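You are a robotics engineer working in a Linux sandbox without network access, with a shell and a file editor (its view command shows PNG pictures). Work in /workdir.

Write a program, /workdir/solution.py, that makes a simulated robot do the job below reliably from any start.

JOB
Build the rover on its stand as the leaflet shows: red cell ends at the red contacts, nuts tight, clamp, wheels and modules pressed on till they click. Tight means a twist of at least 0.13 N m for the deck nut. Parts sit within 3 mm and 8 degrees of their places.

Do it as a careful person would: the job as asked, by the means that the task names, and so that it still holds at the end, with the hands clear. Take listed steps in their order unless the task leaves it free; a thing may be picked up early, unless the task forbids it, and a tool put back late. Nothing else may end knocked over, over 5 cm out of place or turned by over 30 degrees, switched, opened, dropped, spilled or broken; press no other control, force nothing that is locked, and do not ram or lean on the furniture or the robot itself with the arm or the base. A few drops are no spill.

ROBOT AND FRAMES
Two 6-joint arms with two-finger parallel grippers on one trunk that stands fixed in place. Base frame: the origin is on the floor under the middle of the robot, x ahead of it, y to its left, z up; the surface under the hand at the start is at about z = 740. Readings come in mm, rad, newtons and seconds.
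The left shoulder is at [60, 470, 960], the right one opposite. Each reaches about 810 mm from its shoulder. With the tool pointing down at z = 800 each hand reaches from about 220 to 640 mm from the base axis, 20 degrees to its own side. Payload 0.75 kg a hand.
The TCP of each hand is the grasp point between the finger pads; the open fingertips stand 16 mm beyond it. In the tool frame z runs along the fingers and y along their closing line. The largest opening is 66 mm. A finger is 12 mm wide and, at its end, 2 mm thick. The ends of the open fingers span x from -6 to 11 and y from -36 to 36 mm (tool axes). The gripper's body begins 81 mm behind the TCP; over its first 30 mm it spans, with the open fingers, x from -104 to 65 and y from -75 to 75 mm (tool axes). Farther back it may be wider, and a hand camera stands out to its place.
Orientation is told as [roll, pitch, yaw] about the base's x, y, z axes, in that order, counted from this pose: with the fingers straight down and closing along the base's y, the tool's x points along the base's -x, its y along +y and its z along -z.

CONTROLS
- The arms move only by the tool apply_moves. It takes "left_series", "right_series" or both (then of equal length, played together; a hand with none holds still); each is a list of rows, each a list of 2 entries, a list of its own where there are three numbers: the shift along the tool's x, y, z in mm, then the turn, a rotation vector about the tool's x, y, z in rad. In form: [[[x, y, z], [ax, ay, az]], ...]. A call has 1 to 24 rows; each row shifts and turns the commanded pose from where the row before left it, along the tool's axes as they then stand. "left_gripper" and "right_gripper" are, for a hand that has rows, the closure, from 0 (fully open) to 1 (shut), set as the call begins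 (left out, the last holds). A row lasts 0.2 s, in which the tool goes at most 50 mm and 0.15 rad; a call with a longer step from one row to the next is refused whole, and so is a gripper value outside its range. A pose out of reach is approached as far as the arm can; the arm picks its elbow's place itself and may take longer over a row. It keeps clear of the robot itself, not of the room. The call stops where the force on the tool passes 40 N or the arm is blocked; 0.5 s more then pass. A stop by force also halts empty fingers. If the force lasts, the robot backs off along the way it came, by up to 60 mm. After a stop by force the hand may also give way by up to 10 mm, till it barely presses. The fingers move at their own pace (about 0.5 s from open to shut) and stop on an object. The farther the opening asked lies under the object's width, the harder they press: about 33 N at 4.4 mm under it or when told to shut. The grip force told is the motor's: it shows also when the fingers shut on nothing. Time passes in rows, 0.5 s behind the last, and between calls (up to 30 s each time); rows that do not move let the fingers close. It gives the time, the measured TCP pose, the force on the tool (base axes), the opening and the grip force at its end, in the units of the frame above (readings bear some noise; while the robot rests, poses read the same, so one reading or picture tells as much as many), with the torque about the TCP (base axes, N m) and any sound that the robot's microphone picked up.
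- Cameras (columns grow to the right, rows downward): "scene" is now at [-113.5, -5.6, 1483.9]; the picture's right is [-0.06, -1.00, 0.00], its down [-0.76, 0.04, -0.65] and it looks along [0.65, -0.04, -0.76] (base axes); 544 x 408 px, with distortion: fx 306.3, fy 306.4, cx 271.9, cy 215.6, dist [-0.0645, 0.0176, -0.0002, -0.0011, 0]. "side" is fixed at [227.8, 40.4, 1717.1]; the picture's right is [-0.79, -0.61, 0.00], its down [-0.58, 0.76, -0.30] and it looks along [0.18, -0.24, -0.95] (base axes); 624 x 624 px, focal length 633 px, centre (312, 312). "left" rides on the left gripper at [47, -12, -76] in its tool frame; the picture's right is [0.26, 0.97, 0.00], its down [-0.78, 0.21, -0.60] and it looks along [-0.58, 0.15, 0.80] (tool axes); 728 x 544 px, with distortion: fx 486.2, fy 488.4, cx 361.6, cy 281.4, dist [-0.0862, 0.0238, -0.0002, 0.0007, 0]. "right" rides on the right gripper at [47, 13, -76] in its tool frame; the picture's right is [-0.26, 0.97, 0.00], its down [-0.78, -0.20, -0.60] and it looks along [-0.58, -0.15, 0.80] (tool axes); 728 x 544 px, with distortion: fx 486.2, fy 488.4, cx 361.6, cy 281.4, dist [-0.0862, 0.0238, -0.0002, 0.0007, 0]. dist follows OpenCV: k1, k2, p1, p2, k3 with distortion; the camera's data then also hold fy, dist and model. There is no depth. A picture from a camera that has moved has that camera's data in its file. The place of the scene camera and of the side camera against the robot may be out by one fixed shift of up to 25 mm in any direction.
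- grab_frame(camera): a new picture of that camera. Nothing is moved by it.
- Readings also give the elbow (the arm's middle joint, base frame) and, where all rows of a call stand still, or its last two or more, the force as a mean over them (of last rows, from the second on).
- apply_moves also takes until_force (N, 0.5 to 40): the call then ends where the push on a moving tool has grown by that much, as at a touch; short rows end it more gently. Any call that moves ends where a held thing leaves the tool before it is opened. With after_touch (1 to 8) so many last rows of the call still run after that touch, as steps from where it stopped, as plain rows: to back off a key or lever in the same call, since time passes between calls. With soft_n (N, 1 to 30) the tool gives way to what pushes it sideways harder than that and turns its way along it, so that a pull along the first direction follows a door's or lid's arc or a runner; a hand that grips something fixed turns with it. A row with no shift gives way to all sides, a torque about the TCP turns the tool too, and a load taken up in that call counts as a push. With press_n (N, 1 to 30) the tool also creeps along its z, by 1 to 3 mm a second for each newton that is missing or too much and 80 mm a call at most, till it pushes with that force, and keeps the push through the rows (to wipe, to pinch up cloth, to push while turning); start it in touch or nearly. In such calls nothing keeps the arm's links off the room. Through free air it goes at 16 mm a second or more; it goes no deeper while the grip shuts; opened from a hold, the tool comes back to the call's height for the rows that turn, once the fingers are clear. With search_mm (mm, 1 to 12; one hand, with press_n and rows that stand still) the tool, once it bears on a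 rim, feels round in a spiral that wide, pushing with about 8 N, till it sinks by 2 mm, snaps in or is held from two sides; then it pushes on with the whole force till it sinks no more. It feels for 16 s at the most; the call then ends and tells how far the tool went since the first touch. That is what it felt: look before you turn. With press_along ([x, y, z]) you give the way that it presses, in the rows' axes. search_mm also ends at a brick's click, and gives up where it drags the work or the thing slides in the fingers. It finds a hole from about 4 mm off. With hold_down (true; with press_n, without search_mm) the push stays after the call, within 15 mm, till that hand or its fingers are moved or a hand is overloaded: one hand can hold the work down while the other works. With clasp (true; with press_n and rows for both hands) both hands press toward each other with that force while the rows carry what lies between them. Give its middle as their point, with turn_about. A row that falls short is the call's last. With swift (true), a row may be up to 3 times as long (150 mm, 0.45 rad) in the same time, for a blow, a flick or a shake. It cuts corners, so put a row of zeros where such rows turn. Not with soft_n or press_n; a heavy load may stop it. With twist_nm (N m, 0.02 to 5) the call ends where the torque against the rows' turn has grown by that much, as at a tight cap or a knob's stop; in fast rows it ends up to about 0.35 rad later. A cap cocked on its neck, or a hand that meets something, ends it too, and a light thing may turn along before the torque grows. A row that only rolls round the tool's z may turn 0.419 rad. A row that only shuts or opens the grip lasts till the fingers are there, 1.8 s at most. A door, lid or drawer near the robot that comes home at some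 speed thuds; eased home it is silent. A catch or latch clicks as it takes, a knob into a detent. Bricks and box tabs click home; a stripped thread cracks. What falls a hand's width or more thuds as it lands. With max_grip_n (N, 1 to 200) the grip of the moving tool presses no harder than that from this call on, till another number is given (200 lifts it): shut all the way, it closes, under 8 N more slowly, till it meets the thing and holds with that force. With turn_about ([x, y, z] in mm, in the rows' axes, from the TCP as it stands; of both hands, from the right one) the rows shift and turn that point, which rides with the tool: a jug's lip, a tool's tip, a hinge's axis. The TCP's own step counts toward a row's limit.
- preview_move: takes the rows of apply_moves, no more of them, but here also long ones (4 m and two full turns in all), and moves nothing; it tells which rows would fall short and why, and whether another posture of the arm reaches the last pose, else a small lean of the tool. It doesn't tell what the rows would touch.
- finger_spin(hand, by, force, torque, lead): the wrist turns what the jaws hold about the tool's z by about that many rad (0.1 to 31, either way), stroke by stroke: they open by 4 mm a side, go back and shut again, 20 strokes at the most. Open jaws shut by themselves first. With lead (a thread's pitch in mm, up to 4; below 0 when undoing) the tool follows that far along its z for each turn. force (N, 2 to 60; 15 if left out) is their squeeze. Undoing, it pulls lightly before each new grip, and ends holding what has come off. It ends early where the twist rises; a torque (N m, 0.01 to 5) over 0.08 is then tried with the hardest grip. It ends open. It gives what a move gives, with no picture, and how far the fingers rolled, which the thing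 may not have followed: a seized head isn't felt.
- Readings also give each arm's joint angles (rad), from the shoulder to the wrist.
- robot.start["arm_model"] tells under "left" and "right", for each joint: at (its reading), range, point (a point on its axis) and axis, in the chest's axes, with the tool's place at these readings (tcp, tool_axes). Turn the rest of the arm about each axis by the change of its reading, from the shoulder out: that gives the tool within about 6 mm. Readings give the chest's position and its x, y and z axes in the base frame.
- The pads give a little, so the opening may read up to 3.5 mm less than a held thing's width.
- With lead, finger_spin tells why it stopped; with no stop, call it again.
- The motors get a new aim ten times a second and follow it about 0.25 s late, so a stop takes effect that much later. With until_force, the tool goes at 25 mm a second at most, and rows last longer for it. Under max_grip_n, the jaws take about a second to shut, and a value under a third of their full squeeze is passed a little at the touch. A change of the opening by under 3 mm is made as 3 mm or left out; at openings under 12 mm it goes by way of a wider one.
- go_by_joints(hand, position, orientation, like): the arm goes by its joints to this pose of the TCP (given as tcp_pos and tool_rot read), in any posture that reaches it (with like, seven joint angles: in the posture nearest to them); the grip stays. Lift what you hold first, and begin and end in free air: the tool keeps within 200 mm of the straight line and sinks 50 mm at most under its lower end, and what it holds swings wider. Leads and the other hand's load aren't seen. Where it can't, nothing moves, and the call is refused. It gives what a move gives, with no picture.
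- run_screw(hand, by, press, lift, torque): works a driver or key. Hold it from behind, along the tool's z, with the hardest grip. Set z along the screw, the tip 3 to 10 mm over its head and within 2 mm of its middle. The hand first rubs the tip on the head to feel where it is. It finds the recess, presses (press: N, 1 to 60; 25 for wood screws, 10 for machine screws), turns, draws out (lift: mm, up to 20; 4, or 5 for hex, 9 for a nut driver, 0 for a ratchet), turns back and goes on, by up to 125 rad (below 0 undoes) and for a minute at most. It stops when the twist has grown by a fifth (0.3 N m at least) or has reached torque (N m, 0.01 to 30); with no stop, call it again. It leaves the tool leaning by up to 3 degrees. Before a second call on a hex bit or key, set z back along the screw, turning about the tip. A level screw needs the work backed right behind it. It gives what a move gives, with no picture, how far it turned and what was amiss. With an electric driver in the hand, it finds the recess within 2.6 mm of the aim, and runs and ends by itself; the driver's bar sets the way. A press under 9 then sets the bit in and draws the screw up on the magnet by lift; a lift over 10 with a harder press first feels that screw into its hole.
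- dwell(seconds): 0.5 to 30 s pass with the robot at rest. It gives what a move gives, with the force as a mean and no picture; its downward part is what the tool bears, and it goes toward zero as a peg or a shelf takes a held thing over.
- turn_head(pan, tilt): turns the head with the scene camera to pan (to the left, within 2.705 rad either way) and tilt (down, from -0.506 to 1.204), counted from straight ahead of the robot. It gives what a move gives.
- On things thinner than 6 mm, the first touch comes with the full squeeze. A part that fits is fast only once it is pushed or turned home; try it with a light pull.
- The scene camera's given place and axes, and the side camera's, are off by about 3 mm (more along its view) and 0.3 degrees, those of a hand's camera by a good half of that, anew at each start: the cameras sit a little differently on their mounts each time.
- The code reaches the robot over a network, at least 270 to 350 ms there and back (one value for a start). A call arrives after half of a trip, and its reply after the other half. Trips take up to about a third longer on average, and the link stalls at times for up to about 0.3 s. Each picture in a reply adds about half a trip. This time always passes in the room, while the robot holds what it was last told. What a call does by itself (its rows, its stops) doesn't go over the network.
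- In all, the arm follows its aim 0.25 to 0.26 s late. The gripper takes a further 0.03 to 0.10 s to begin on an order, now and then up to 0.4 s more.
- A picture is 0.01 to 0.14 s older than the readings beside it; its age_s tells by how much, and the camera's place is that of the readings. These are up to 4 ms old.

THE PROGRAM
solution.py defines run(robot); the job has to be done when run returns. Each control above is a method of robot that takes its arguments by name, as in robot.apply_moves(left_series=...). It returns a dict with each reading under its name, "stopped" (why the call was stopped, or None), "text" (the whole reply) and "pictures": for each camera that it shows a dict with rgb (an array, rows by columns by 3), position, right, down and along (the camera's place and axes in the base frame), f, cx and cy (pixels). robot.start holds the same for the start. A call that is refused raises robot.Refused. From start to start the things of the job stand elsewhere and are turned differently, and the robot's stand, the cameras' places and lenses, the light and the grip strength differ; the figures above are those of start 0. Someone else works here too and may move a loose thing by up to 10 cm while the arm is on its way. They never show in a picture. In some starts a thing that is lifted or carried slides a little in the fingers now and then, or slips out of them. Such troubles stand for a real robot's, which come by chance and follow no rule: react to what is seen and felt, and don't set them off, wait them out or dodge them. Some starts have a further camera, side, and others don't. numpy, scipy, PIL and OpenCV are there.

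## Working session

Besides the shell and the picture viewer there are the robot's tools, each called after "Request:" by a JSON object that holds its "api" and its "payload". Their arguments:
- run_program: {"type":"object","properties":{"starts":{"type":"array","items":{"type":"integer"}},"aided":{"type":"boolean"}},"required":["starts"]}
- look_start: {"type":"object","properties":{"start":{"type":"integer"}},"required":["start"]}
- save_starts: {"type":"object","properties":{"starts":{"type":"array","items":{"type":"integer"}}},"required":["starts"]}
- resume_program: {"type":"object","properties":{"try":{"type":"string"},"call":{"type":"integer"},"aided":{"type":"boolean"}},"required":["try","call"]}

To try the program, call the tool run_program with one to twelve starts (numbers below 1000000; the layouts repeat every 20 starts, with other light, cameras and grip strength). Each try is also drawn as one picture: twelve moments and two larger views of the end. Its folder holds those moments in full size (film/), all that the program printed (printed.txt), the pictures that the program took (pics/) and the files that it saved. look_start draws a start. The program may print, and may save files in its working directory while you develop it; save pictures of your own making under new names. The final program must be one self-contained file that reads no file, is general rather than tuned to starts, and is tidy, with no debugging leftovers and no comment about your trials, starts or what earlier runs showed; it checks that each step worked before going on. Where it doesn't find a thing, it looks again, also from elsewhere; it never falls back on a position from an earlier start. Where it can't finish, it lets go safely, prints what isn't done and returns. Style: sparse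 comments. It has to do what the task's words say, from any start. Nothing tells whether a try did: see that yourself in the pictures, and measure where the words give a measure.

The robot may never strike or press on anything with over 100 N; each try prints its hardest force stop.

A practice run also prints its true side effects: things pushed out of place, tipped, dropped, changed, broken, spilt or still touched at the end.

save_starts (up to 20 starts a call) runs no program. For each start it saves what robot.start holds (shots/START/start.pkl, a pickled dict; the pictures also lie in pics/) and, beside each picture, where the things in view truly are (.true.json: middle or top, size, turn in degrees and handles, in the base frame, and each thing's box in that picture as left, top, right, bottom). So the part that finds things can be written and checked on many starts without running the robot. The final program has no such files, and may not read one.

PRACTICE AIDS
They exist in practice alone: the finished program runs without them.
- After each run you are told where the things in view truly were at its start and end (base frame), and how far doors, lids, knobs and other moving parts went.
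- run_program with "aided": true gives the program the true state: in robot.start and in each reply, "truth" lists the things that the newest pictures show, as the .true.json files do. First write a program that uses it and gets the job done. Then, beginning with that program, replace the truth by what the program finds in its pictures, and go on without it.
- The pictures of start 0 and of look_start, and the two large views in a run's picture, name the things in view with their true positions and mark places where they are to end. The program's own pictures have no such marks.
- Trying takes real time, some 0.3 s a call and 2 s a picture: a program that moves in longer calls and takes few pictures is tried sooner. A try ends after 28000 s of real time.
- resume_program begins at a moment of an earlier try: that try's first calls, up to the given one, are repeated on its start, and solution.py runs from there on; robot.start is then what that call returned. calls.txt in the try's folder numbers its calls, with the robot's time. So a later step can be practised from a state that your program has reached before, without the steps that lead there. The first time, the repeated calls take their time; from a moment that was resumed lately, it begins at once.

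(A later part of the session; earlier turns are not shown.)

```bash
cd /workdir && ls -la && ls src exp tmp runs && wc -l src/*.py
```

```text
total 108
drwxr-xr-x  9 agent agent  4096 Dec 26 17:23 .
drwxr-xr-x 22 root  root   4096 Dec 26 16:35 ..
-rw-r--r--  1 agent agent  7017 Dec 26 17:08 ba.py
-rw-r--r--  1 agent agent   237 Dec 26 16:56 build.py
drwxr-xr-x  2 agent agent  4096 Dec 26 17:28 exp
-rw-r--r--  1 agent agent   969 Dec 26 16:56 lib.py
-rw-r--r--  1 agent agent  1874 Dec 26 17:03 models.py
-rw-r--r--  1 agent agent  1118 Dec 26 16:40 mont.py
-rw-r--r--  1 agent agent  5261 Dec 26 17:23 parts.py
drwxr-xr-x  2 agent agent  4096 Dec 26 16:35 pics
-rwxr-xr-x  1 agent agent    98 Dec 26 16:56 py
drwxr-xr-x 17 agent agent  4096 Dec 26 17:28 runs
drwxr-xr-x 22 agent agent  4096 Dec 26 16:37 shots
-rw-r--r--  1 agent agent 29979 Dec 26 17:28 solution.py
drwxr-xr-x  2 agent agent  4096 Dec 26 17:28 src
drwxr-xr-x  3 agent agent  4096 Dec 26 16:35 start0
drwxr-xr-x  2 agent agent  4096 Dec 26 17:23 tmp
exp:
base.py
e1.py
e2.py
e3.py
e4.py
e5.py
s1.py

runs:
002_start0
003_start0
003_start1
003_start2
004_start1
005_start11
005_start3
005_start9
006_start4
006_start8
006_start9
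007_start4
007_start8
008_start4
008_start8

src:
a_geom.py
b_shape.py
c_vision.py
d_arm.py

tmp:
a1.py
a2.py
al_005_start3.pkl
al_005_start9.pkl
b1.py
b2.py
b3.py
ba_005_start3.pkl
ba_005_start9.pkl
cal.pkl
f1.py
g.py
g2.py
g3.py
g4.py
j1.py
j2.py
j3.py
j4.py
k1.py
k2.py
l1.py
m.png
m2.png
m3.png
o1.py
o1.txt
o2.py
o2.txt
p.pkl
p2.pkl
parts.pkl
poses.pkl
sfm.py
sfm_005_start3.pkl
sfm_005_start9.pkl
side0.png
side1.png
v1.py
v2.py
  125 src/a_geom.py
  141 src/b_shape.py
  180 src/c_vision.py
  185 src/d_arm.py
  631 total
```

```bash
cd /workdir && cat src/a_geom.py src/d_arm.py && cat exp/s1.py build.py lib.py
```

```text
"""Builds the rover kit on its stand.

The station and the parts are described by boxes and cylinders. Their edges are fitted to the hand
cameras' pictures, which gives the true pose of the hand and of every part in the station's frame.
Lengths are in mm, angles in rad.
"""
import itertools
from functools import lru_cache

import cv2
import numpy as np
from scipy.spatial.transform import Rotation

cv2.setNumThreads(1)
PI = np.pi
EX, EY, EZ = np.eye(3)
DOWN = np.diag([-1., 1., -1.])


class Trouble(Exception):
    """A step did not work out."""


class Stopped(Trouble):
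    """The robot ended a move by itself."""


# ---------------------------------------------------------------- geometry

def rx(a):
    c, s = np.cos(a), np.sin(a)
    return np.array([[1, 0, 0], [0, c, -s], [0, s, c]])


def ry(a):
    c, s = np.cos(a), np.sin(a)
    return np.array([[c, 0, s], [0, 1, 0], [-s, 0, c]])


def rz(a):
    c, s = np.cos(a), np.sin(a)
    return np.array([[c, -s, 0], [s, c, 0], [0, 0, 1]])


def pose(p=(0, 0, 0), R=None):
    T = np.eye(4)
    T[:3, 3] = p
    if R is not None:
        T[:3, :3] = R
    return T


def inv(T):
    return pose(-T[:3, :3].T @ T[:3, 3], T[:3, :3].T)


def apply(T, P):
    return np.asarray(P, float) @ T[:3, :3].T + T[:3, 3]


def shifted(T, d):
    return pose(T[:3, 3] + d, T[:3, :3])


def norm(v):
    return np.linalg.norm(v, axis=-1)


def unit(v):
    return v / np.maximum(norm(v), 1e-9)[..., None]


def wrap(a, period=2 * PI):
    return (a + period / 2) % period - period / 2


def rotation(v):
    return cv2.Rodrigues(np.asarray(v, float))[0]


def rotvec(R):
    return Rotation.from_matrix(R).as_rotvec()


def step(d):
    """Pose of a small motion [shift, rotation vector]."""
    return pose(d[:3], rotation(d[3:]))


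def change(A, B):
    """The motion, in A's axes, that takes A to B."""
    D = inv(A) @ B
    return np.r_[D[:3, 3], rotvec(D[:3, :3])]


def blend(A, B, f):
    return A @ step(change(A, B) * f)


def adjoint(T):
    """Carries a small motion from T's own axes to those that T is given in."""
    R = T[:3, :3]
    return np.block([[R, np.cross(T[:3, 3], R.T).T], [np.zeros((3, 3)), R]])


def spread(shift, turn):
    return np.diag(np.r_[np.ones(3) * shift, np.ones(3) * turn] ** 2)


def heading(v):
    return np.arctan2(v[1], v[0])


def angle(a, b):
    return np.arccos(np.clip(unit(np.asarray(a, float)) @ unit(np.asarray(b, float)), -1, 1))


def swing(a, b):
    """The least rotation that takes direction a to direction b."""
    axis = np.cross(a, b)
    if norm(axis) < 1e-6:
        axis = np.cross(a, EX if abs(a[0]) < .9 else EY)
    return rotation(unit(axis) * angle(a, b))


# ---------------------------------------------------------------- arms

UPPER_ARM, CRANK = np.hypot(60, 300), np.arctan2(60, 300)
FOREARM, HAND, STRETCH, WIDEST = 300., 199.7, 592., 66.
LOW = np.array([-2.4, -1.5, .2, -2.6, .22, -2.95])
HIGH = np.array([2.4, 1.19, 2.6, 2.6, 2.15, 2.95])
STIFFNESS = np.array([300., 300., 300., 130., 130., 130.])
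LEVER = np.array([550., 550., 350., 200., 200., 60.])
STILL = [[0., 0., 0.], [0., 0., 0.]]


class Arm:
    """One arm in terms of its own readings.

    Friction lets each joint rest anywhere in a band around its command. The middle and the width of that band
    are learnt while the arm moves, and commands are led ahead by them.
    """

    def __init__(self, rig, side):
        self.rig, self.side, self.name = rig, side, 'left' if side > 0 else 'right'
        self.shoulder = np.array([60., 470. * side, 960.])
        self.signs = np.array([-side, 1, 1, -side, 1, -side])
        self.band = np.tile([0., 1.], (6, 1))
        self.doubt = np.tile(np.diag([.004, .2]) ** 2, (6, 1, 1))
        self.command = self.q = self.width = self.torque = self.force = None

    def links(self, q):
        """Tool pose, and a point and the axis of each joint."""
        waist = rz(q[0])
        fore = waist @ ry(q[1] + q[2])
        rolled = fore @ rz(q[3])
        R = rolled @ ry(q[4]) @ rz(q[5])
        elbow = self.shoulder + waist @ ry(q[1] + CRANK)[:, 2] * UPPER_ARM
        wrist = elbow + fore[:, 2] * FOREARM
        return (pose(wrist + R[:, 2] * HAND, R), np.array([self.shoulder] * 2 + [elbow] + [wrist] * 3),
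                np.array([EZ, waist[:, 1], waist[:, 1], fore[:, 2], rolled[:, 1], R[:, 2]]))

    def tool(self, q):
        return self.links(q)[0]

    def jacobian(self, q, point=None):
        T, points, axes = self.links(q)
        return np.c_[np.cross(axes, (T[:3, 3] if point is None else point) - points), axes].T

    def weight_torque(self, q):
        T, points, axes = self.links(q)
        middles = np.array([points[1:3].mean(0), points[2:4].mean(0), T[:3, 3] - 110 * T[:3, 2]])
        carried = np.array([[0, 0, 0], [1, 1, 1], [0, 1, 1], [0, 0, 1], [0, 0, 1], [0, 0, 0]]) * [7.8, 5.9, 8.8]
        return np.einsum('jm,jmi,ji->j', carried, np.cross(middles - points[:, None], -EZ), axes) / 1000

    def joints(self, T):
        """Joint angles for tool poses, and how far the wrist then is from the shoulder."""
        w = T[..., :3, 3] - T[..., :3, 2] * HAND - self.shoulder
        far = norm(w)
        bend = np.arccos(np.clip((far ** 2 - UPPER_ARM ** 2 - FOREARM ** 2) / (2 * UPPER_ARM * FOREARM), -1, 1))
        q1 = np.arctan2(w[..., 1], w[..., 0])
        q2 = np.arctan2(norm(w[..., :2]), w[..., 2]) - CRANK - np.arctan2(
            FOREARM * np.sin(bend), UPPER_ARM + FOREARM * np.cos(bend))
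        pitch = q2 + bend + CRANK
        out, across = np.stack([np.cos(q1), np.sin(q1), 0 * q1], -1), np.stack([-np.sin(q1), np.cos(q1), 0 * q1], -1)
        c, s = np.cos(pitch)[..., None], np.sin(pitch)[..., None]
        M = np.stack([out * c - EZ * s, across, out * s + EZ * c], -2) @ T[..., :3, :3]
        return np.stack([q1, q2, bend + CRANK, np.arctan2(M[..., 1, 2], M[..., 0, 2]),
                         np.arccos(np.clip(M[..., 2, 2], -1, 1)), np.arctan2(M[..., 2, 1], -M[..., 2, 0])], -1), far

    def read(self, reply):
        def get(key):
            return np.array(reply[self.name + '_' + key], float)
        q = get('joint angles')[[0, 1, 3, 4, 5, 6]] * self.signs
        T, J = self.tool(q), self.jacobian(q)
        told = Rotation.from_euler('xyz', get('tool_rot')).as_matrix() @ DOWN
        miss = np.r_[get('tcp_pos') - T[:3, 3], rotvec(told @ T[:3, :3].T)]
        trust = J.T / np.repeat([.1, .0007], 3) ** 2
        self.q = q + np.linalg.solve(trust @ J + np.eye(6) / .0006 ** 2, trust @ miss)
        self.force, self.width = get('force'), float(get('gripper_width'))
        self.torque = J.T @ np.r_[self.force / 1000, get('moment')]

    def play(self, q):
        """Usual sag of the joints, and the usual half width of their bands."""
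        load = self.weight_torque(q)
        return load * [0, .0026, .0023, .005, .005, 0], np.abs(load) * .0021 + [.0025, .001, .0005, .003, .004, .004]

    def order_for(self, q, way=0):
        """The command that brings the joints to q when they move in the given ways (0: keeps them there)."""
        sag, half = self.play(q)
        return q - sag - self.band[:, 0] + way * half * self.band[:, 1]

    def learn(self, order, way, before):
        sag, half = self.play(self.q)
        travel = np.abs(self.q - before) @ LEVER
        stuck = (self.q - before) * way < .0004
        miss = self.order_for(self.q, way) - order - way * stuck * .001
        self.doubt[:, 0, 0] += (np.array([1, 2, 4, 2, 2.5, 2.5]) * .001 * min(.15 + travel / 60, 1.2)) ** 2
        self.doubt[:, 1, 1] += (.02 + min(travel / 3000, .1)) ** 2
        for j in np.flatnonzero(way):
            h = np.array([1, -way[j] * half[j]])
            gain = self.doubt[j] @ h / (h @ self.doubt[j] @ h + .0007 ** 2)
            self.band[j] += gain * miss[j]
            self.doubt[j] -= np.outer(gain, h @ self.doubt[j])
        self.band[:, 1] = np.clip(self.band[:, 1], .4, 1.8)

    def resume(self):
        """Sets the command anew; in free air only."""
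        order = self.order_for(self.q)
        T = self.tool(order)
        self.rig.call('go_by_joints', hand=self.name, position=T[:3, 3].tolist(),
                      orientation=Rotation.from_matrix(T[:3, :3] @ DOWN).as_euler('xyz').tolist(),
                      like=np.insert(order * self.signs, 2, 0).tolist())
        self.command = order

    def rows(self, orders, pace=40.):
        """Rows of apply_moves that lead through the given commands, each with the command at its end."""
        rows, q = [], self.command
        for goal in orders:
            goal = np.clip(goal, LOW - .06, HIGH + .025)
            count = 1
            while True:
                path = np.linspace(q, goal, count + 1)
                poses = [self.tool(p) for p in path]
                steps = np.array([change(a, b) for a, b in zip(poses, poses[1:])])
                over = max(norm(steps[:, :3]).max() / pace, norm(steps[:, 3:]).max() / .145)
                if over <= 1:
                    break
                count = max(count + 1, int(count * over))
            rows += [([d[:3].tolist(), d[3:].tolist()], p) for d, p in zip(steps, path[1:])]
            q = goal
        return rows

    def send(self, orders, pace=40., **options):
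        rows = self.rows(orders, pace)
        for first in range(0, len(rows), 24):
            series, ends = zip(*rows[first:first + 24])
            reply = self.rig.call('apply_moves', **{self.name + '_series': list(series)}, **options)
            self.command = ends[-1]
            if reply['stopped']:
                self.command = self.order_for(self.q)
                raise Stopped(reply['stopped'])

    def slide(self, path, pace=40., free=True):
        """Moves the joints along a path, making up for their friction."""
        before, orders = self.q, []
        for a, b in zip([self.q, *path], path):
            way = np.sign(b - a) * (np.abs(b - a) * LEVER > .14)
            if np.abs(b - a) @ LEVER > 8 and (not orders or len(path) < 4):
                orders.append(self.order_for(a, way))
            orders.append(self.order_for(b, way))
        self.send(orders + [orders[-1]] * 2 + [self.order_for(path[-1])], pace)
        if free:
            self.learn(orders[-1], way, before if len(path) < 2 else path[-2])

    def settle(self, q, point=None, within=.35, tries=6):
        """Corrects the joints till the point that rides with the tool is where q would have it."""
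        for _ in range(tries):
            miss = self.jacobian(q, point) @ (q - self.q)
            if norm(miss[:3]) < within and norm(miss[3:]) < within / 70:
                break
            self.slide([q])

    def open_to(self, width, wait=3, **options):
        self.send([self.command] * wait, **{self.name + '_gripper': float(np.clip(1 - width / WIDEST, 0, 1))}, **options)


class Rig:
    """The robot, with the latest readings of both arms."""

    def __init__(self, robot):
        self.robot, self.sounds = robot, []
        self.arms = Arm(self, 1), Arm(self, -1)
        for arm in self.arms:
            arm.read(robot.start)

    def call(self, control, **arguments):
        try:
            reply = getattr(self.robot, control)(**arguments)
        except self.robot.Refused as why:
            raise Trouble(f'{control} was refused: {why}')
        for arm in self.arms:
            arm.read(reply)
        self.sounds += [row for row in reply['text'].lower().splitlines() if 'sound' in row or 'heard' in row]
        return reply

    def picture(self, camera):
        return self.robot.grab_frame(camera=camera)['pictures'][camera]


import os, pickle
def run(robot):
    start = int(os.getcwd().split('start')[-1]); np.set_printoptions(precision=2,suppress=True,linewidth=200)
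    rig = Rig(robot); L, A = rig.arms; rng = np.random.default_rng(start); out = open('out.txt', 'w')
    for a in rig.arms: a.resume()
    L.slide([L.joints(pose([250, 400, 1000], DOWN))[0]])
    def err(q): e = A.jacobian(q) @ (A.q - q); return np.r_[e[:3], norm(e[3:]) * 1e3]
    if start == 4:
      for k in range(14):
        while True:
            T = pose([rng.uniform(330, 600), rng.uniform(-400, -50), 880], rz(rng.uniform(-1, 1.5)) @ ry(-rng.uniform(0, .6)) @ rz(rng.choice([0, PI / 2, PI])) @ DOWN)
            q, far = A.joints(T)
            if 500 < far < 590 and (q > LOW).all() and (q < HIGH).all(): break
        A.slide([A.joints(shifted(T, [0, 0, 25]))[0], q]); print('far', far, file=out); print('  ', err(q), file=out)
        for i in range(4): A.slide([q]); print('  s', err(q), (A.q - q) * 1e3, file=out)
        for i in range(1, 5):
            q = A.joints(shifted(T, [0, 0, -3 * i]))[0]; A.slide([q]); print('  d', err(q), (A.q - q) * 1e3, file=out)
        print('  band', A.band[:, 0] * 1e3, A.band[:, 1], file=out)
    else:
      for p in ([285., -200, 760],):
        T = pose(p, ry(-.3) @ DOWN); A.slide([A.joints(shifted(T, [0, 0, 100]))[0], A.joints(shifted(T, [0, 0, 15]))[0]]); A.open_to(0, 4)
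        for i in range(12):
            A.slide([A.joints(shifted(T, [0, 0, 12 - 2 * i]))[0]], free=i < 3); print(A.tool(A.q)[:3, 3], A.force, A.torque, file=out)
            if A.force[2] > 5: break
        J = A.jacobian(A.q)
        for f in (10, 20, 25):
            c = A.order_for(A.q) + J[:3].T @ (-EZ * f / 1000) / STIFFNESS; A.send([c] * 3); print(f, A.tool(A.q)[:3, 3], A.force, A.torque, file=out)
        for j in range(6):
            for s in (1, -1, 1, -1):
                q0, t0, c0 = A.q, A.torque, A.command
                A.send([c + s * np.eye(6)[j] * [.005, .008, .008, .01, .01, .01]] * 3); print(j, (A.command - c0)[j] * 1e3, (A.q - q0) * 1e3, A.torque - t0, file=out)
            A.send([c] * 2)
        A.slide([A.joints(shifted(T, [0, 0, 50]))[0]])
        for w in (66, 50, 30, 20, 17, 10, 5, 0): A.open_to(w, 3); print(w, A.width, file=out)
    out.close()
import glob,sys
def source(extra=()):
    return ''.join(open(f).read() for f in sorted(glob.glob('/workdir/src/*.py'))+list(extra))
if __name__=='__main__':
    open('/workdir/solution.py','w').write(source(sys.argv[1:]).rstrip()+'\n')
import os
os.environ['OPENBLAS_NUM_THREADS']='1'
import glob,pickle,time,json,sys
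for _f in sorted(glob.glob('/workdir/src/*.py')): exec(compile(open(_f).read(),_f,'exec'))
from mont import mont
np.set_printoptions(precision=2,suppress=True,linewidth=200)
def draw(view,bodies,others=(),scale=1,img=None,crop=None,cols=((0,255,255),(255,0,255),(0,255,0),(255,255,0)),gain=1):
    im=np.clip((view.rgb if img is None else img)[...,::-1]*gain,0,255).astype('u1')
    im=cv2.resize(im,None,fx=scale,fy=scale,interpolation=cv2.INTER_CUBIC)
    for i,(s,T) in enumerate(bodies):
        e=Edges(view,s,T,[b for j,b in enumerate(bodies) if j!=i]+list(others),3,most=5000,pitch=5./scale)
        for u in (e.uv+.5)*scale-.5: cv2.circle(im,(int(u[0]*16),int(u[1]*16)),9,cols[i%len(cols)],-1,cv2.LINE_AA,4)
    if crop is not None:
        c=(view.project(crop[0])*scale).astype(int); r=crop[1]
        im=cv2.getRectSubPix(im,(2*r,2*r),(float(c[0]),float(c[1])))
    return im
```

```bash
cd /workdir && cat src/b_shape.py src/c_vision.py
```

```text
# ---------------------------------------------------------------- shapes

BOX, ROD, LINE = range(3)
AXES = {'x': ry(PI / 2), 'y': rx(-PI / 2), 'z': np.eye(3)}


def box(x, y, z, colour, turn=0.):
    lo, hi = np.sort([x, y, z], axis=1).T
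    return [(BOX, (lo + hi) / 2, rz(turn), (hi - lo) / 2, colour)]


def rod(at, span, radius, colour, axis='z'):
    """A cylinder along an axis; `at` holds its two other coordinates."""
    centre = np.insert(np.array(at, float), 'xyz'.index(axis), np.mean(span))
    return [(ROD, centre, AXES[axis], np.array([radius, radius, abs(span[1] - span[0]) / 2]), colour)]


def plate(x, y, z, r, colour):
    inner_x, inner_y = (x[0] + r, x[1] - r), (y[0] + r, y[1] - r)
    corners = [rod(at, z, r, colour)[0] for at in itertools.product(inner_x, inner_y)]
    return box(inner_x, y, z, colour) + box(x, inner_y, z, colour) + corners


def line(a, b, z, colour):
    a, b = np.array([*a, z], float), np.array([*b, z], float)
    return [(LINE, (a + b) / 2, rz(heading(b - a)), np.array([norm(b - a) / 2, 0, 0]), colour)]


def outline(x, y, colour, corner=6):
    return sum([line((u, y[0] + corner), (u, y[1] - corner), 0, colour) for u in x]
               + [line((x[0] + corner, v), (x[1] - corner, v), 0, colour) for v in y], [])


class Shape:
    """A union of solids, with points sampled along their edges. Blunt solids have no edges to go by."""
    PITCH = 1.2

    def __init__(self, solids, blunt=()):
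        self.kind, self.centre, self.axes, self.half, self.colour = (np.array(c) for c in zip(*solids, *blunt))
        self.sharp = np.arange(len(self.kind)) < len(solids)
        rows = [np.c_[np.full(len(e), i), np.arange(len(e)), e]
                for i in range(len(solids)) for e in self._edges(self.kind[i], self.half[i])]
        rows = np.vstack(rows)
        self.owner, self.rank = rows[:, 0].astype(int), rows[:, 1].astype(int)
        axes = self.axes[self.owner]
        self.points = self.centre[self.owner] + np.einsum('nij,nj->ni', axes, rows[:, 2:5])
        self.along, self.face_a, self.face_b = (np.einsum('nij,nj->ni', axes, rows[:, k:k + 3]) for k in (5, 8, 11))

    def _run(self, half):
        n = int((2 * half - .8) / self.PITCH)
        return (np.arange(n) - (n - 1) / 2) * self.PITCH

    def _edges(self, kind, h):
        def pack(*columns):
            return np.hstack(np.broadcast_arrays(*columns))
        eye = np.eye(3)
        if kind == LINE:
            yield pack(np.outer(self._run(h[0]), EX), EX, EZ, EZ)
        elif kind == BOX:
            for k, a, b in itertools.product(range(3), (-1, 1), (-1, 1)):
                u, v = a * eye[k - 1], b * eye[k - 2]
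                if h[k] > 1.1:
                    yield pack(np.outer(self._run(h[k]), eye[k]) + (u + v) * h, eye[k], u, v)
        else:
            t = np.linspace(0, 2 * PI, max(12, int(2 * PI * h[0] / self.PITCH)), endpoint=False)
            out = np.c_[np.cos(t), np.sin(t), 0 * t]
            for end in (-1, 1) if h[2] > .1 else (1,):
                yield pack(out * h[0] + end * h[2] * EZ, np.cross(EZ, out), out, end * EZ)

    def edges(self, eye):
        """Points, tangents, owners and ranks of the edges that face an eye."""
        to_eye = eye - self.points
        keep = ((to_eye * self.face_a).sum(1) > 0) | ((to_eye * self.face_b).sum(1) > 0)
        found = [(self.points[keep], self.along[keep], self.owner[keep], self.rank[keep])]
        for i in np.flatnonzero(self.sharp & (self.kind == ROD) & (self.half[:, 2] > 1.1)):
            e, r = (eye - self.centre[i]) @ self.axes[i], self.half[i, 0]
            if norm(e[:2]) > 1.5 * r:
                run = self._run(self.half[i, 2])
                for side in (-1, 1):
                    t = heading(e) + side * np.arccos(r / norm(e[:2]))
                    P = (np.outer(run, EZ) + [r * np.cos(t), r * np.sin(t), 0]) @ self.axes[i].T + self.centre[i]
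                    found.append((P, np.tile(self.axes[i][:, 2], (len(P), 1)), np.full(len(P), i), np.arange(len(P))))
        return [np.concatenate(c) for c in zip(*found)]


class Scene:
    """Placed shapes, for casting rays and measuring clearances."""

    def __init__(self, bodies):
        columns = []
        for n, (shape, T) in enumerate(bodies):
            k = shape.kind != LINE
            columns.append((shape.kind[k], apply(T, shape.centre[k]), T[:3, :3] @ shape.axes[k], shape.half[k],
                            shape.colour[k], np.full(k.sum(), n), np.flatnonzero(k)))
        self.kind, self.centre, self.axes, self.half, self.colour, self.body, self.index = (
            np.concatenate(c) for c in zip(*columns))
        self.radius = norm(self.half)

    def cast(self, eye, rays):
        """Range, solid (-1: none) and surface normal of the first hit of unit rays."""
        to = self.centre - eye
        ray, solid = np.nonzero(rays @ to.T > np.where(norm(to) > self.radius, np.sqrt(
            np.maximum((to ** 2).sum(1) - self.radius ** 2, 0)), -1e9))
        o = np.einsum('nji,nj->ni', self.axes, -to)[solid]
        d = np.einsum('nji,nj->ni', self.axes[solid], rays[ray])
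        d[np.abs(d) < 1e-9] = 1e-9
        h, round_ = self.half[solid], self.kind[solid] == ROD
        near, far = -o / d - h / np.abs(d), -o / d + h / np.abs(d)
        a, b = d[:, 0] ** 2 + d[:, 1] ** 2, o[:, 0] * d[:, 0] + o[:, 1] * d[:, 1]
        root = b * b - a * (o[:, 0] ** 2 + o[:, 1] ** 2 - h[:, 0] ** 2)
        root = np.sign(root) * np.sqrt(np.abs(root))
        near[round_, :2], far[round_, :2] = ((-b - root) / a)[round_, None], ((-b + root) / a)[round_, None]
        t = near.max(1)
        hits = np.flatnonzero((t < far.min(1)) & (t > 0))
        hits = hits[np.argsort(-t[hits])]
        first = np.full(len(rays), -1)
        first[ray[hits]] = hits
        met = first >= 0
        k = first[met]
        face = near[k].argmax(1)
        n = -np.eye(3)[face] * np.sign(d[k])
        wall = round_[k] & (face < 2)
        n[wall] = unit((o[k] + d[k] * t[k, None]) * [1, 1, 0])[wall]
        reach, which, normal = np.full(len(rays), 1e4), np.full(len(rays), -1), np.tile(EZ, (len(rays), 1))
        reach[met], which[met], normal[met] = t[k], solid[k], np.einsum('nij,nj->ni', self.axes[solid[k]], n)
        return reach, which, normal

    def distance(self, P, limit=30.):
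        """Distance of each point from the nearest solid (negative inside), up to a limit."""
        gap = (P ** 2).sum(1)[:, None] - 2 * P @ self.centre.T + (self.centre ** 2).sum(1)
        point, solid = np.nonzero(gap < (self.radius + limit) ** 2)
        q = np.einsum('nji,nj->ni', self.axes[solid], P[point] - self.centre[solid])
        round_ = self.kind[solid] == ROD
        q[round_, 0] = norm(q[round_, :2])
        q = np.abs(q) - self.half[solid]
        q[round_, 1] = -1e3
        out = np.full(len(P), float(limit))
        np.minimum.at(out, point, norm(np.maximum(q, 0)) + np.minimum(q.max(1), 0))
        return out


# ---------------------------------------------------------------- pictures

TONES = np.array([[1 / 3, 1 / 3, 1 / 3], [1., -1, 0], [0, -1, 1.]])


def tones(rgb):
    """Log brightness and two log colour ratios."""
    return np.log(np.maximum(rgb, 0) + 14) @ TONES.T.astype(np.float32)


def sample(image, uv):
    flat = uv.reshape(-1, 2).astype(np.float32)
    rows = np.resize(flat, (len(flat) // 512 + 1, 512, 2))
    out = cv2.remap(image, rows, None, cv2.INTER_LINEAR, borderMode=cv2.BORDER_REPLICATE)
    return out.reshape(-1, *image.shape[2:])[:len(flat)].reshape(*uv.shape[:-1], *image.shape[2:])


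class View:
    """A picture; T is its camera's pose in the frame that things are looked for in."""

    def __init__(self, picture):
        self.rgb = cv2.GaussianBlur(picture['rgb'].astype(np.float32), (0, 0), .7)
        self.focal = np.array([picture['f'], picture.get('fy', picture['f'])])
        self.middle = np.array([picture['cx'], picture['cy']])
        self.dist = np.array(picture.get('dist', np.zeros(5)), float)
        axes = np.array([picture['right'], picture['down'], picture['along']]).T
        self.T = pose(picture['position'], Rotation.from_matrix(axes).as_matrix())
        self.free = np.zeros(self.rgb.shape[:2], np.uint8)
        self.free[3:-3, 3:-3] = 1

    def pixel(self, X):
        """Pixels of points given in the camera's axes."""
        z = np.maximum(X[..., 2], 1.)
        x, y = X[..., 0] / z, X[..., 1] / z
        k1, k2, p1, p2, k3 = self.dist
        r = np.minimum(x * x + y * y, 1.5)
        return np.stack([x * k + 2 * p1 * x * y + p2 * (r + 2 * x * x),
                         y * k + 2 * p2 * x * y + p1 * (r + 2 * y * y)], -1) * self.focal + self.middle

    def project(self, P):
        return self.pixel(apply(inv(self.T), P))

    def rays(self, uv):
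        K = np.array([[self.focal[0], 0, self.middle[0]], [0, self.focal[1], self.middle[1]], [0, 0, 1]])
        xy = cv2.undistortPoints(np.asarray(uv, float).reshape(-1, 1, 2), K, self.dist)[:, 0]
        return unit(np.c_[xy, np.ones(len(xy))]) @ self.T[:3, :3].T

    def on_level(self, uv, z):
        d = self.rays(uv)
        return self.T[:3, 3] + d * ((z - self.T[2, 3]) / d[:, 2:])

    def shows(self, uv):
        u, v = np.moveaxis(np.clip(uv, 0, np.array(self.free.shape[::-1]) - 1).round().astype(int), -1, 0)
        return self.free[v, u] > 0


def shaded(scene, which, normal):
    return scene.colour[which] * (.64 + .36 * np.clip(normal[:, 2:], -.3, 1))


class Edges:
    """The visible edge points of one placed shape, each with the like edges that lie near it in a picture."""
    KEPT = 4

    def __init__(self, view, shape, T, others, reach, most=900, pitch=4.):
        eye = view.T[:3, 3]
        P, along, owner, rank = shape.edges(apply(inv(T), eye))
        to_camera = inv(view.T) @ T
        X = apply(to_camera, P)
        stride = np.maximum(1, np.round(pitch * X[:, 2] / view.focal[0] / shape.PITCH))
        keep = np.flatnonzero((X[:, 2] > 20) & (rank % stride == 0) & view.shows(view.pixel(X)))
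        keep = keep[np.linspace(0, len(keep) - 1, min(len(keep), int(2.5 * most))).astype(int)]
        P, along, owner, X = P[keep], along[keep], owner[keep], X[keep]
        sight = apply(T, P) - eye
        far = norm(sight)
        side = np.cross(unit(sight), along @ T[:3, :3].T)
        good = norm(side) > .3
        side = unit(side) * (far / view.focal[0])[:, None]
        scene = Scene([(shape, T)] + list(others))
        thin = shape.kind[owner] == LINE
        on_own, colours = thin, []
        for s in (-.35, .35, -.9, .9):
            hit, which, normal = scene.cast(eye, unit(sight + s * side))
            own = (which >= 0) & (scene.body[which] == 0) & (scene.index[which] == owner)
            good &= own | (hit > far - (1.5 if abs(s) < .5 else 6))
            on_own = on_own | own & (abs(s) < .5)
            colours.append(tones(shaded(scene, which, normal)))
        expect = np.where(thin[:, None], tones(shape.colour[owner]), colours[3]) - colours[2]
        good &= on_own & (norm(expect) > .1)
        keep = np.flatnonzero(good)
        keep = keep[np.linspace(0, len(keep) - 1, min(len(keep), most)).astype(int)]
        self.points, self.owner, X, thin, self.expect = P[keep], owner[keep], X[keep], thin[keep], expect[keep]
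        self.uv = view.pixel(X)
        slope = np.stack([view.pixel(X + .01 * axis) - self.uv for axis in to_camera[:3, :3].T], -1) / .01
        tangent = unit(np.einsum('nij,nj->ni', slope, along[keep]))
        self.normal = np.c_[-tangent[:, 1], tangent[:, 0]]
        self.normal *= np.sign(np.einsum('ni,nij,nj->n', self.normal, slope, side[keep] @ T[:3, :3]))[:, None]
        pull = np.einsum('ni,nij->nj', self.normal, slope)
        self.J = np.c_[pull, np.cross(self.points, pull)]
        self._search(view, tangent, thin, reach)

    def _search(self, view, tangent, thin, reach):
        s = np.arange(-reach - 4, reach + 5)
        across = self.uv[:, None] + s[:, None] * self.normal[:, None]
        rgb = sum(sample(view.rgb, across + k * tangent[:, None]) for k in (-1.5, 0, 1.5)) / 3
        tone = tones(rgb)

        def filtered(v):
            rise = v[:, 4:-2] - v[:, 2:-4] + .5 * (v[:, 5:-1] - v[:, 1:-5])
            return np.where(thin[:, None, None], 2 * v[:, 3:-3] - v[:, 6:] - v[:, :-6], rise)
        seen, plain = filtered(tone), filtered(rgb)
        size = norm(self.expect)[:, None]
        match = (seen * self.expect[:, None]).sum(2) / size
        mid = match[:, 1:-1]
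        alike = np.maximum(mid, 0) / (norm(seen[:, 1:-1]) + 1e-6)
        merit = alike ** 2 * mid ** 2 / (mid ** 2 + (.04 + .15 * np.minimum(size, 1)) ** 2)
        merit *= (mid >= match[:, :-2]) & (mid > match[:, 2:]) & view.shows(across[:, 4:-4])
        best = np.argsort(-merit, 1)[:, :self.KEPT]
        self.merit = np.take_along_axis(merit, best, 1)
        rows = np.arange(len(best))[:, None]
        a, b, c = ((plain[rows, best + k] * plain[rows, best + 1]).sum(2) for k in range(3))
        self.offset = best - reach + np.clip((a - c) / np.minimum(2 * (a - 2 * b + c), -1e-6), -.9, .9)


class Fit:
    """Pose of a shape that agrees best with the pictures, starting from T with covariance cov (its own axes)."""
    NOISE = 1.6

    def __init__(self, shape, T, cov, views, others=(), tries=1200, most=900):
        self.T, start = T, T
        stiff = np.linalg.inv(cov)
        self.info, self.count, self.score, self.share = np.zeros((6, 6)), 0, 0., 0.
        for first in (True, False, False):
            sets = [Edges(v, shape, self.T, others, 5, most) for v in views]
            J = np.vstack([e.J for e in sets])
            if len(J) < 8:
                return
            reach = int(np.clip(2.5 * np.sqrt(np.percentile(((J @ cov) * J).sum(1), 70)), 5, 36))
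            if first and reach > 5:
                sets = [Edges(v, shape, self.T, others, reach, most) for v in views]
            offset, merit = np.vstack([e.offset for e in sets]), np.vstack([e.merit for e in sets])
            before = change(start, self.T)
            seeds = self._seeds(J, offset, merit, cov, reach, tries) if first else [np.zeros(6)]
            results = [self._settle(J, offset, merit, stiff, before, d, first) for d in seeds]
            self.score, d, weight = max(results, key=lambda r: r[0])
            self.T = self.T @ step(d)
            self.info, self.count, self.share = J.T @ (J * weight[:, None]) / self.NOISE ** 2, len(J), weight.mean()
            self.edges, self.weight = sets, weight
            if not first and np.percentile(np.abs(J @ d), 90) < 1:
                break

    @staticmethod
    def _seeds(J, offset, merit, cov, reach, tries):
        few = np.linspace(0, len(J) - 1, min(len(J), 300)).astype(int)
        grid = np.arange(-reach - 1, reach + 2)
        table = (merit[few, :, None] * np.exp(-.5 * ((grid - offset[few, :, None]) / (1 + reach / 10)) ** 2)).max(1)
        table[:, [0, -1]] = 0
        z = np.random.default_rng(0).normal(size=(tries, 6)) * np.linspace(0, 1.3, tries)[:, None] ** .3
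        d = z @ np.linalg.cholesky(cov).T
        moved = J[few] @ d.T
        score = np.take_along_axis(table, np.clip(moved.round().astype(int) + reach + 1, 0, len(grid) - 1), 1).sum(0)
        seeds = [np.zeros(6)]
        for _ in range(7):
            k = score.argmax()
            seeds.append(d[k])
            score[np.abs(moved - moved[:, k:k + 1]).mean(0) < 1 + reach / 12] = -1
        return seeds

    def _settle(self, J, offset, merit, stiff, before, d, wide):
        for width in (3.5, 2.8, 2.2, 1.7, 1.3, 1., 1.) if wide else (1.5, 1.2, 1., .9, .9):
            miss = offset - (J @ d)[:, None]
            like = merit / (1 + (miss / width) ** 2 / 2) ** 2
            pick = like.argmax(1)[:, None]
            weight, aim = np.take_along_axis(like, pick, 1)[:, 0], np.take_along_axis(offset, pick, 1)[:, 0]
            w = weight / (self.NOISE * width) ** 2
            d = np.linalg.solve(J.T @ (J * w[:, None]) + stiff, J.T @ (w * aim) - stiff @ before)
        return weight.sum() - (d + before) @ stiff @ (d + before) * .5, d, weight
```

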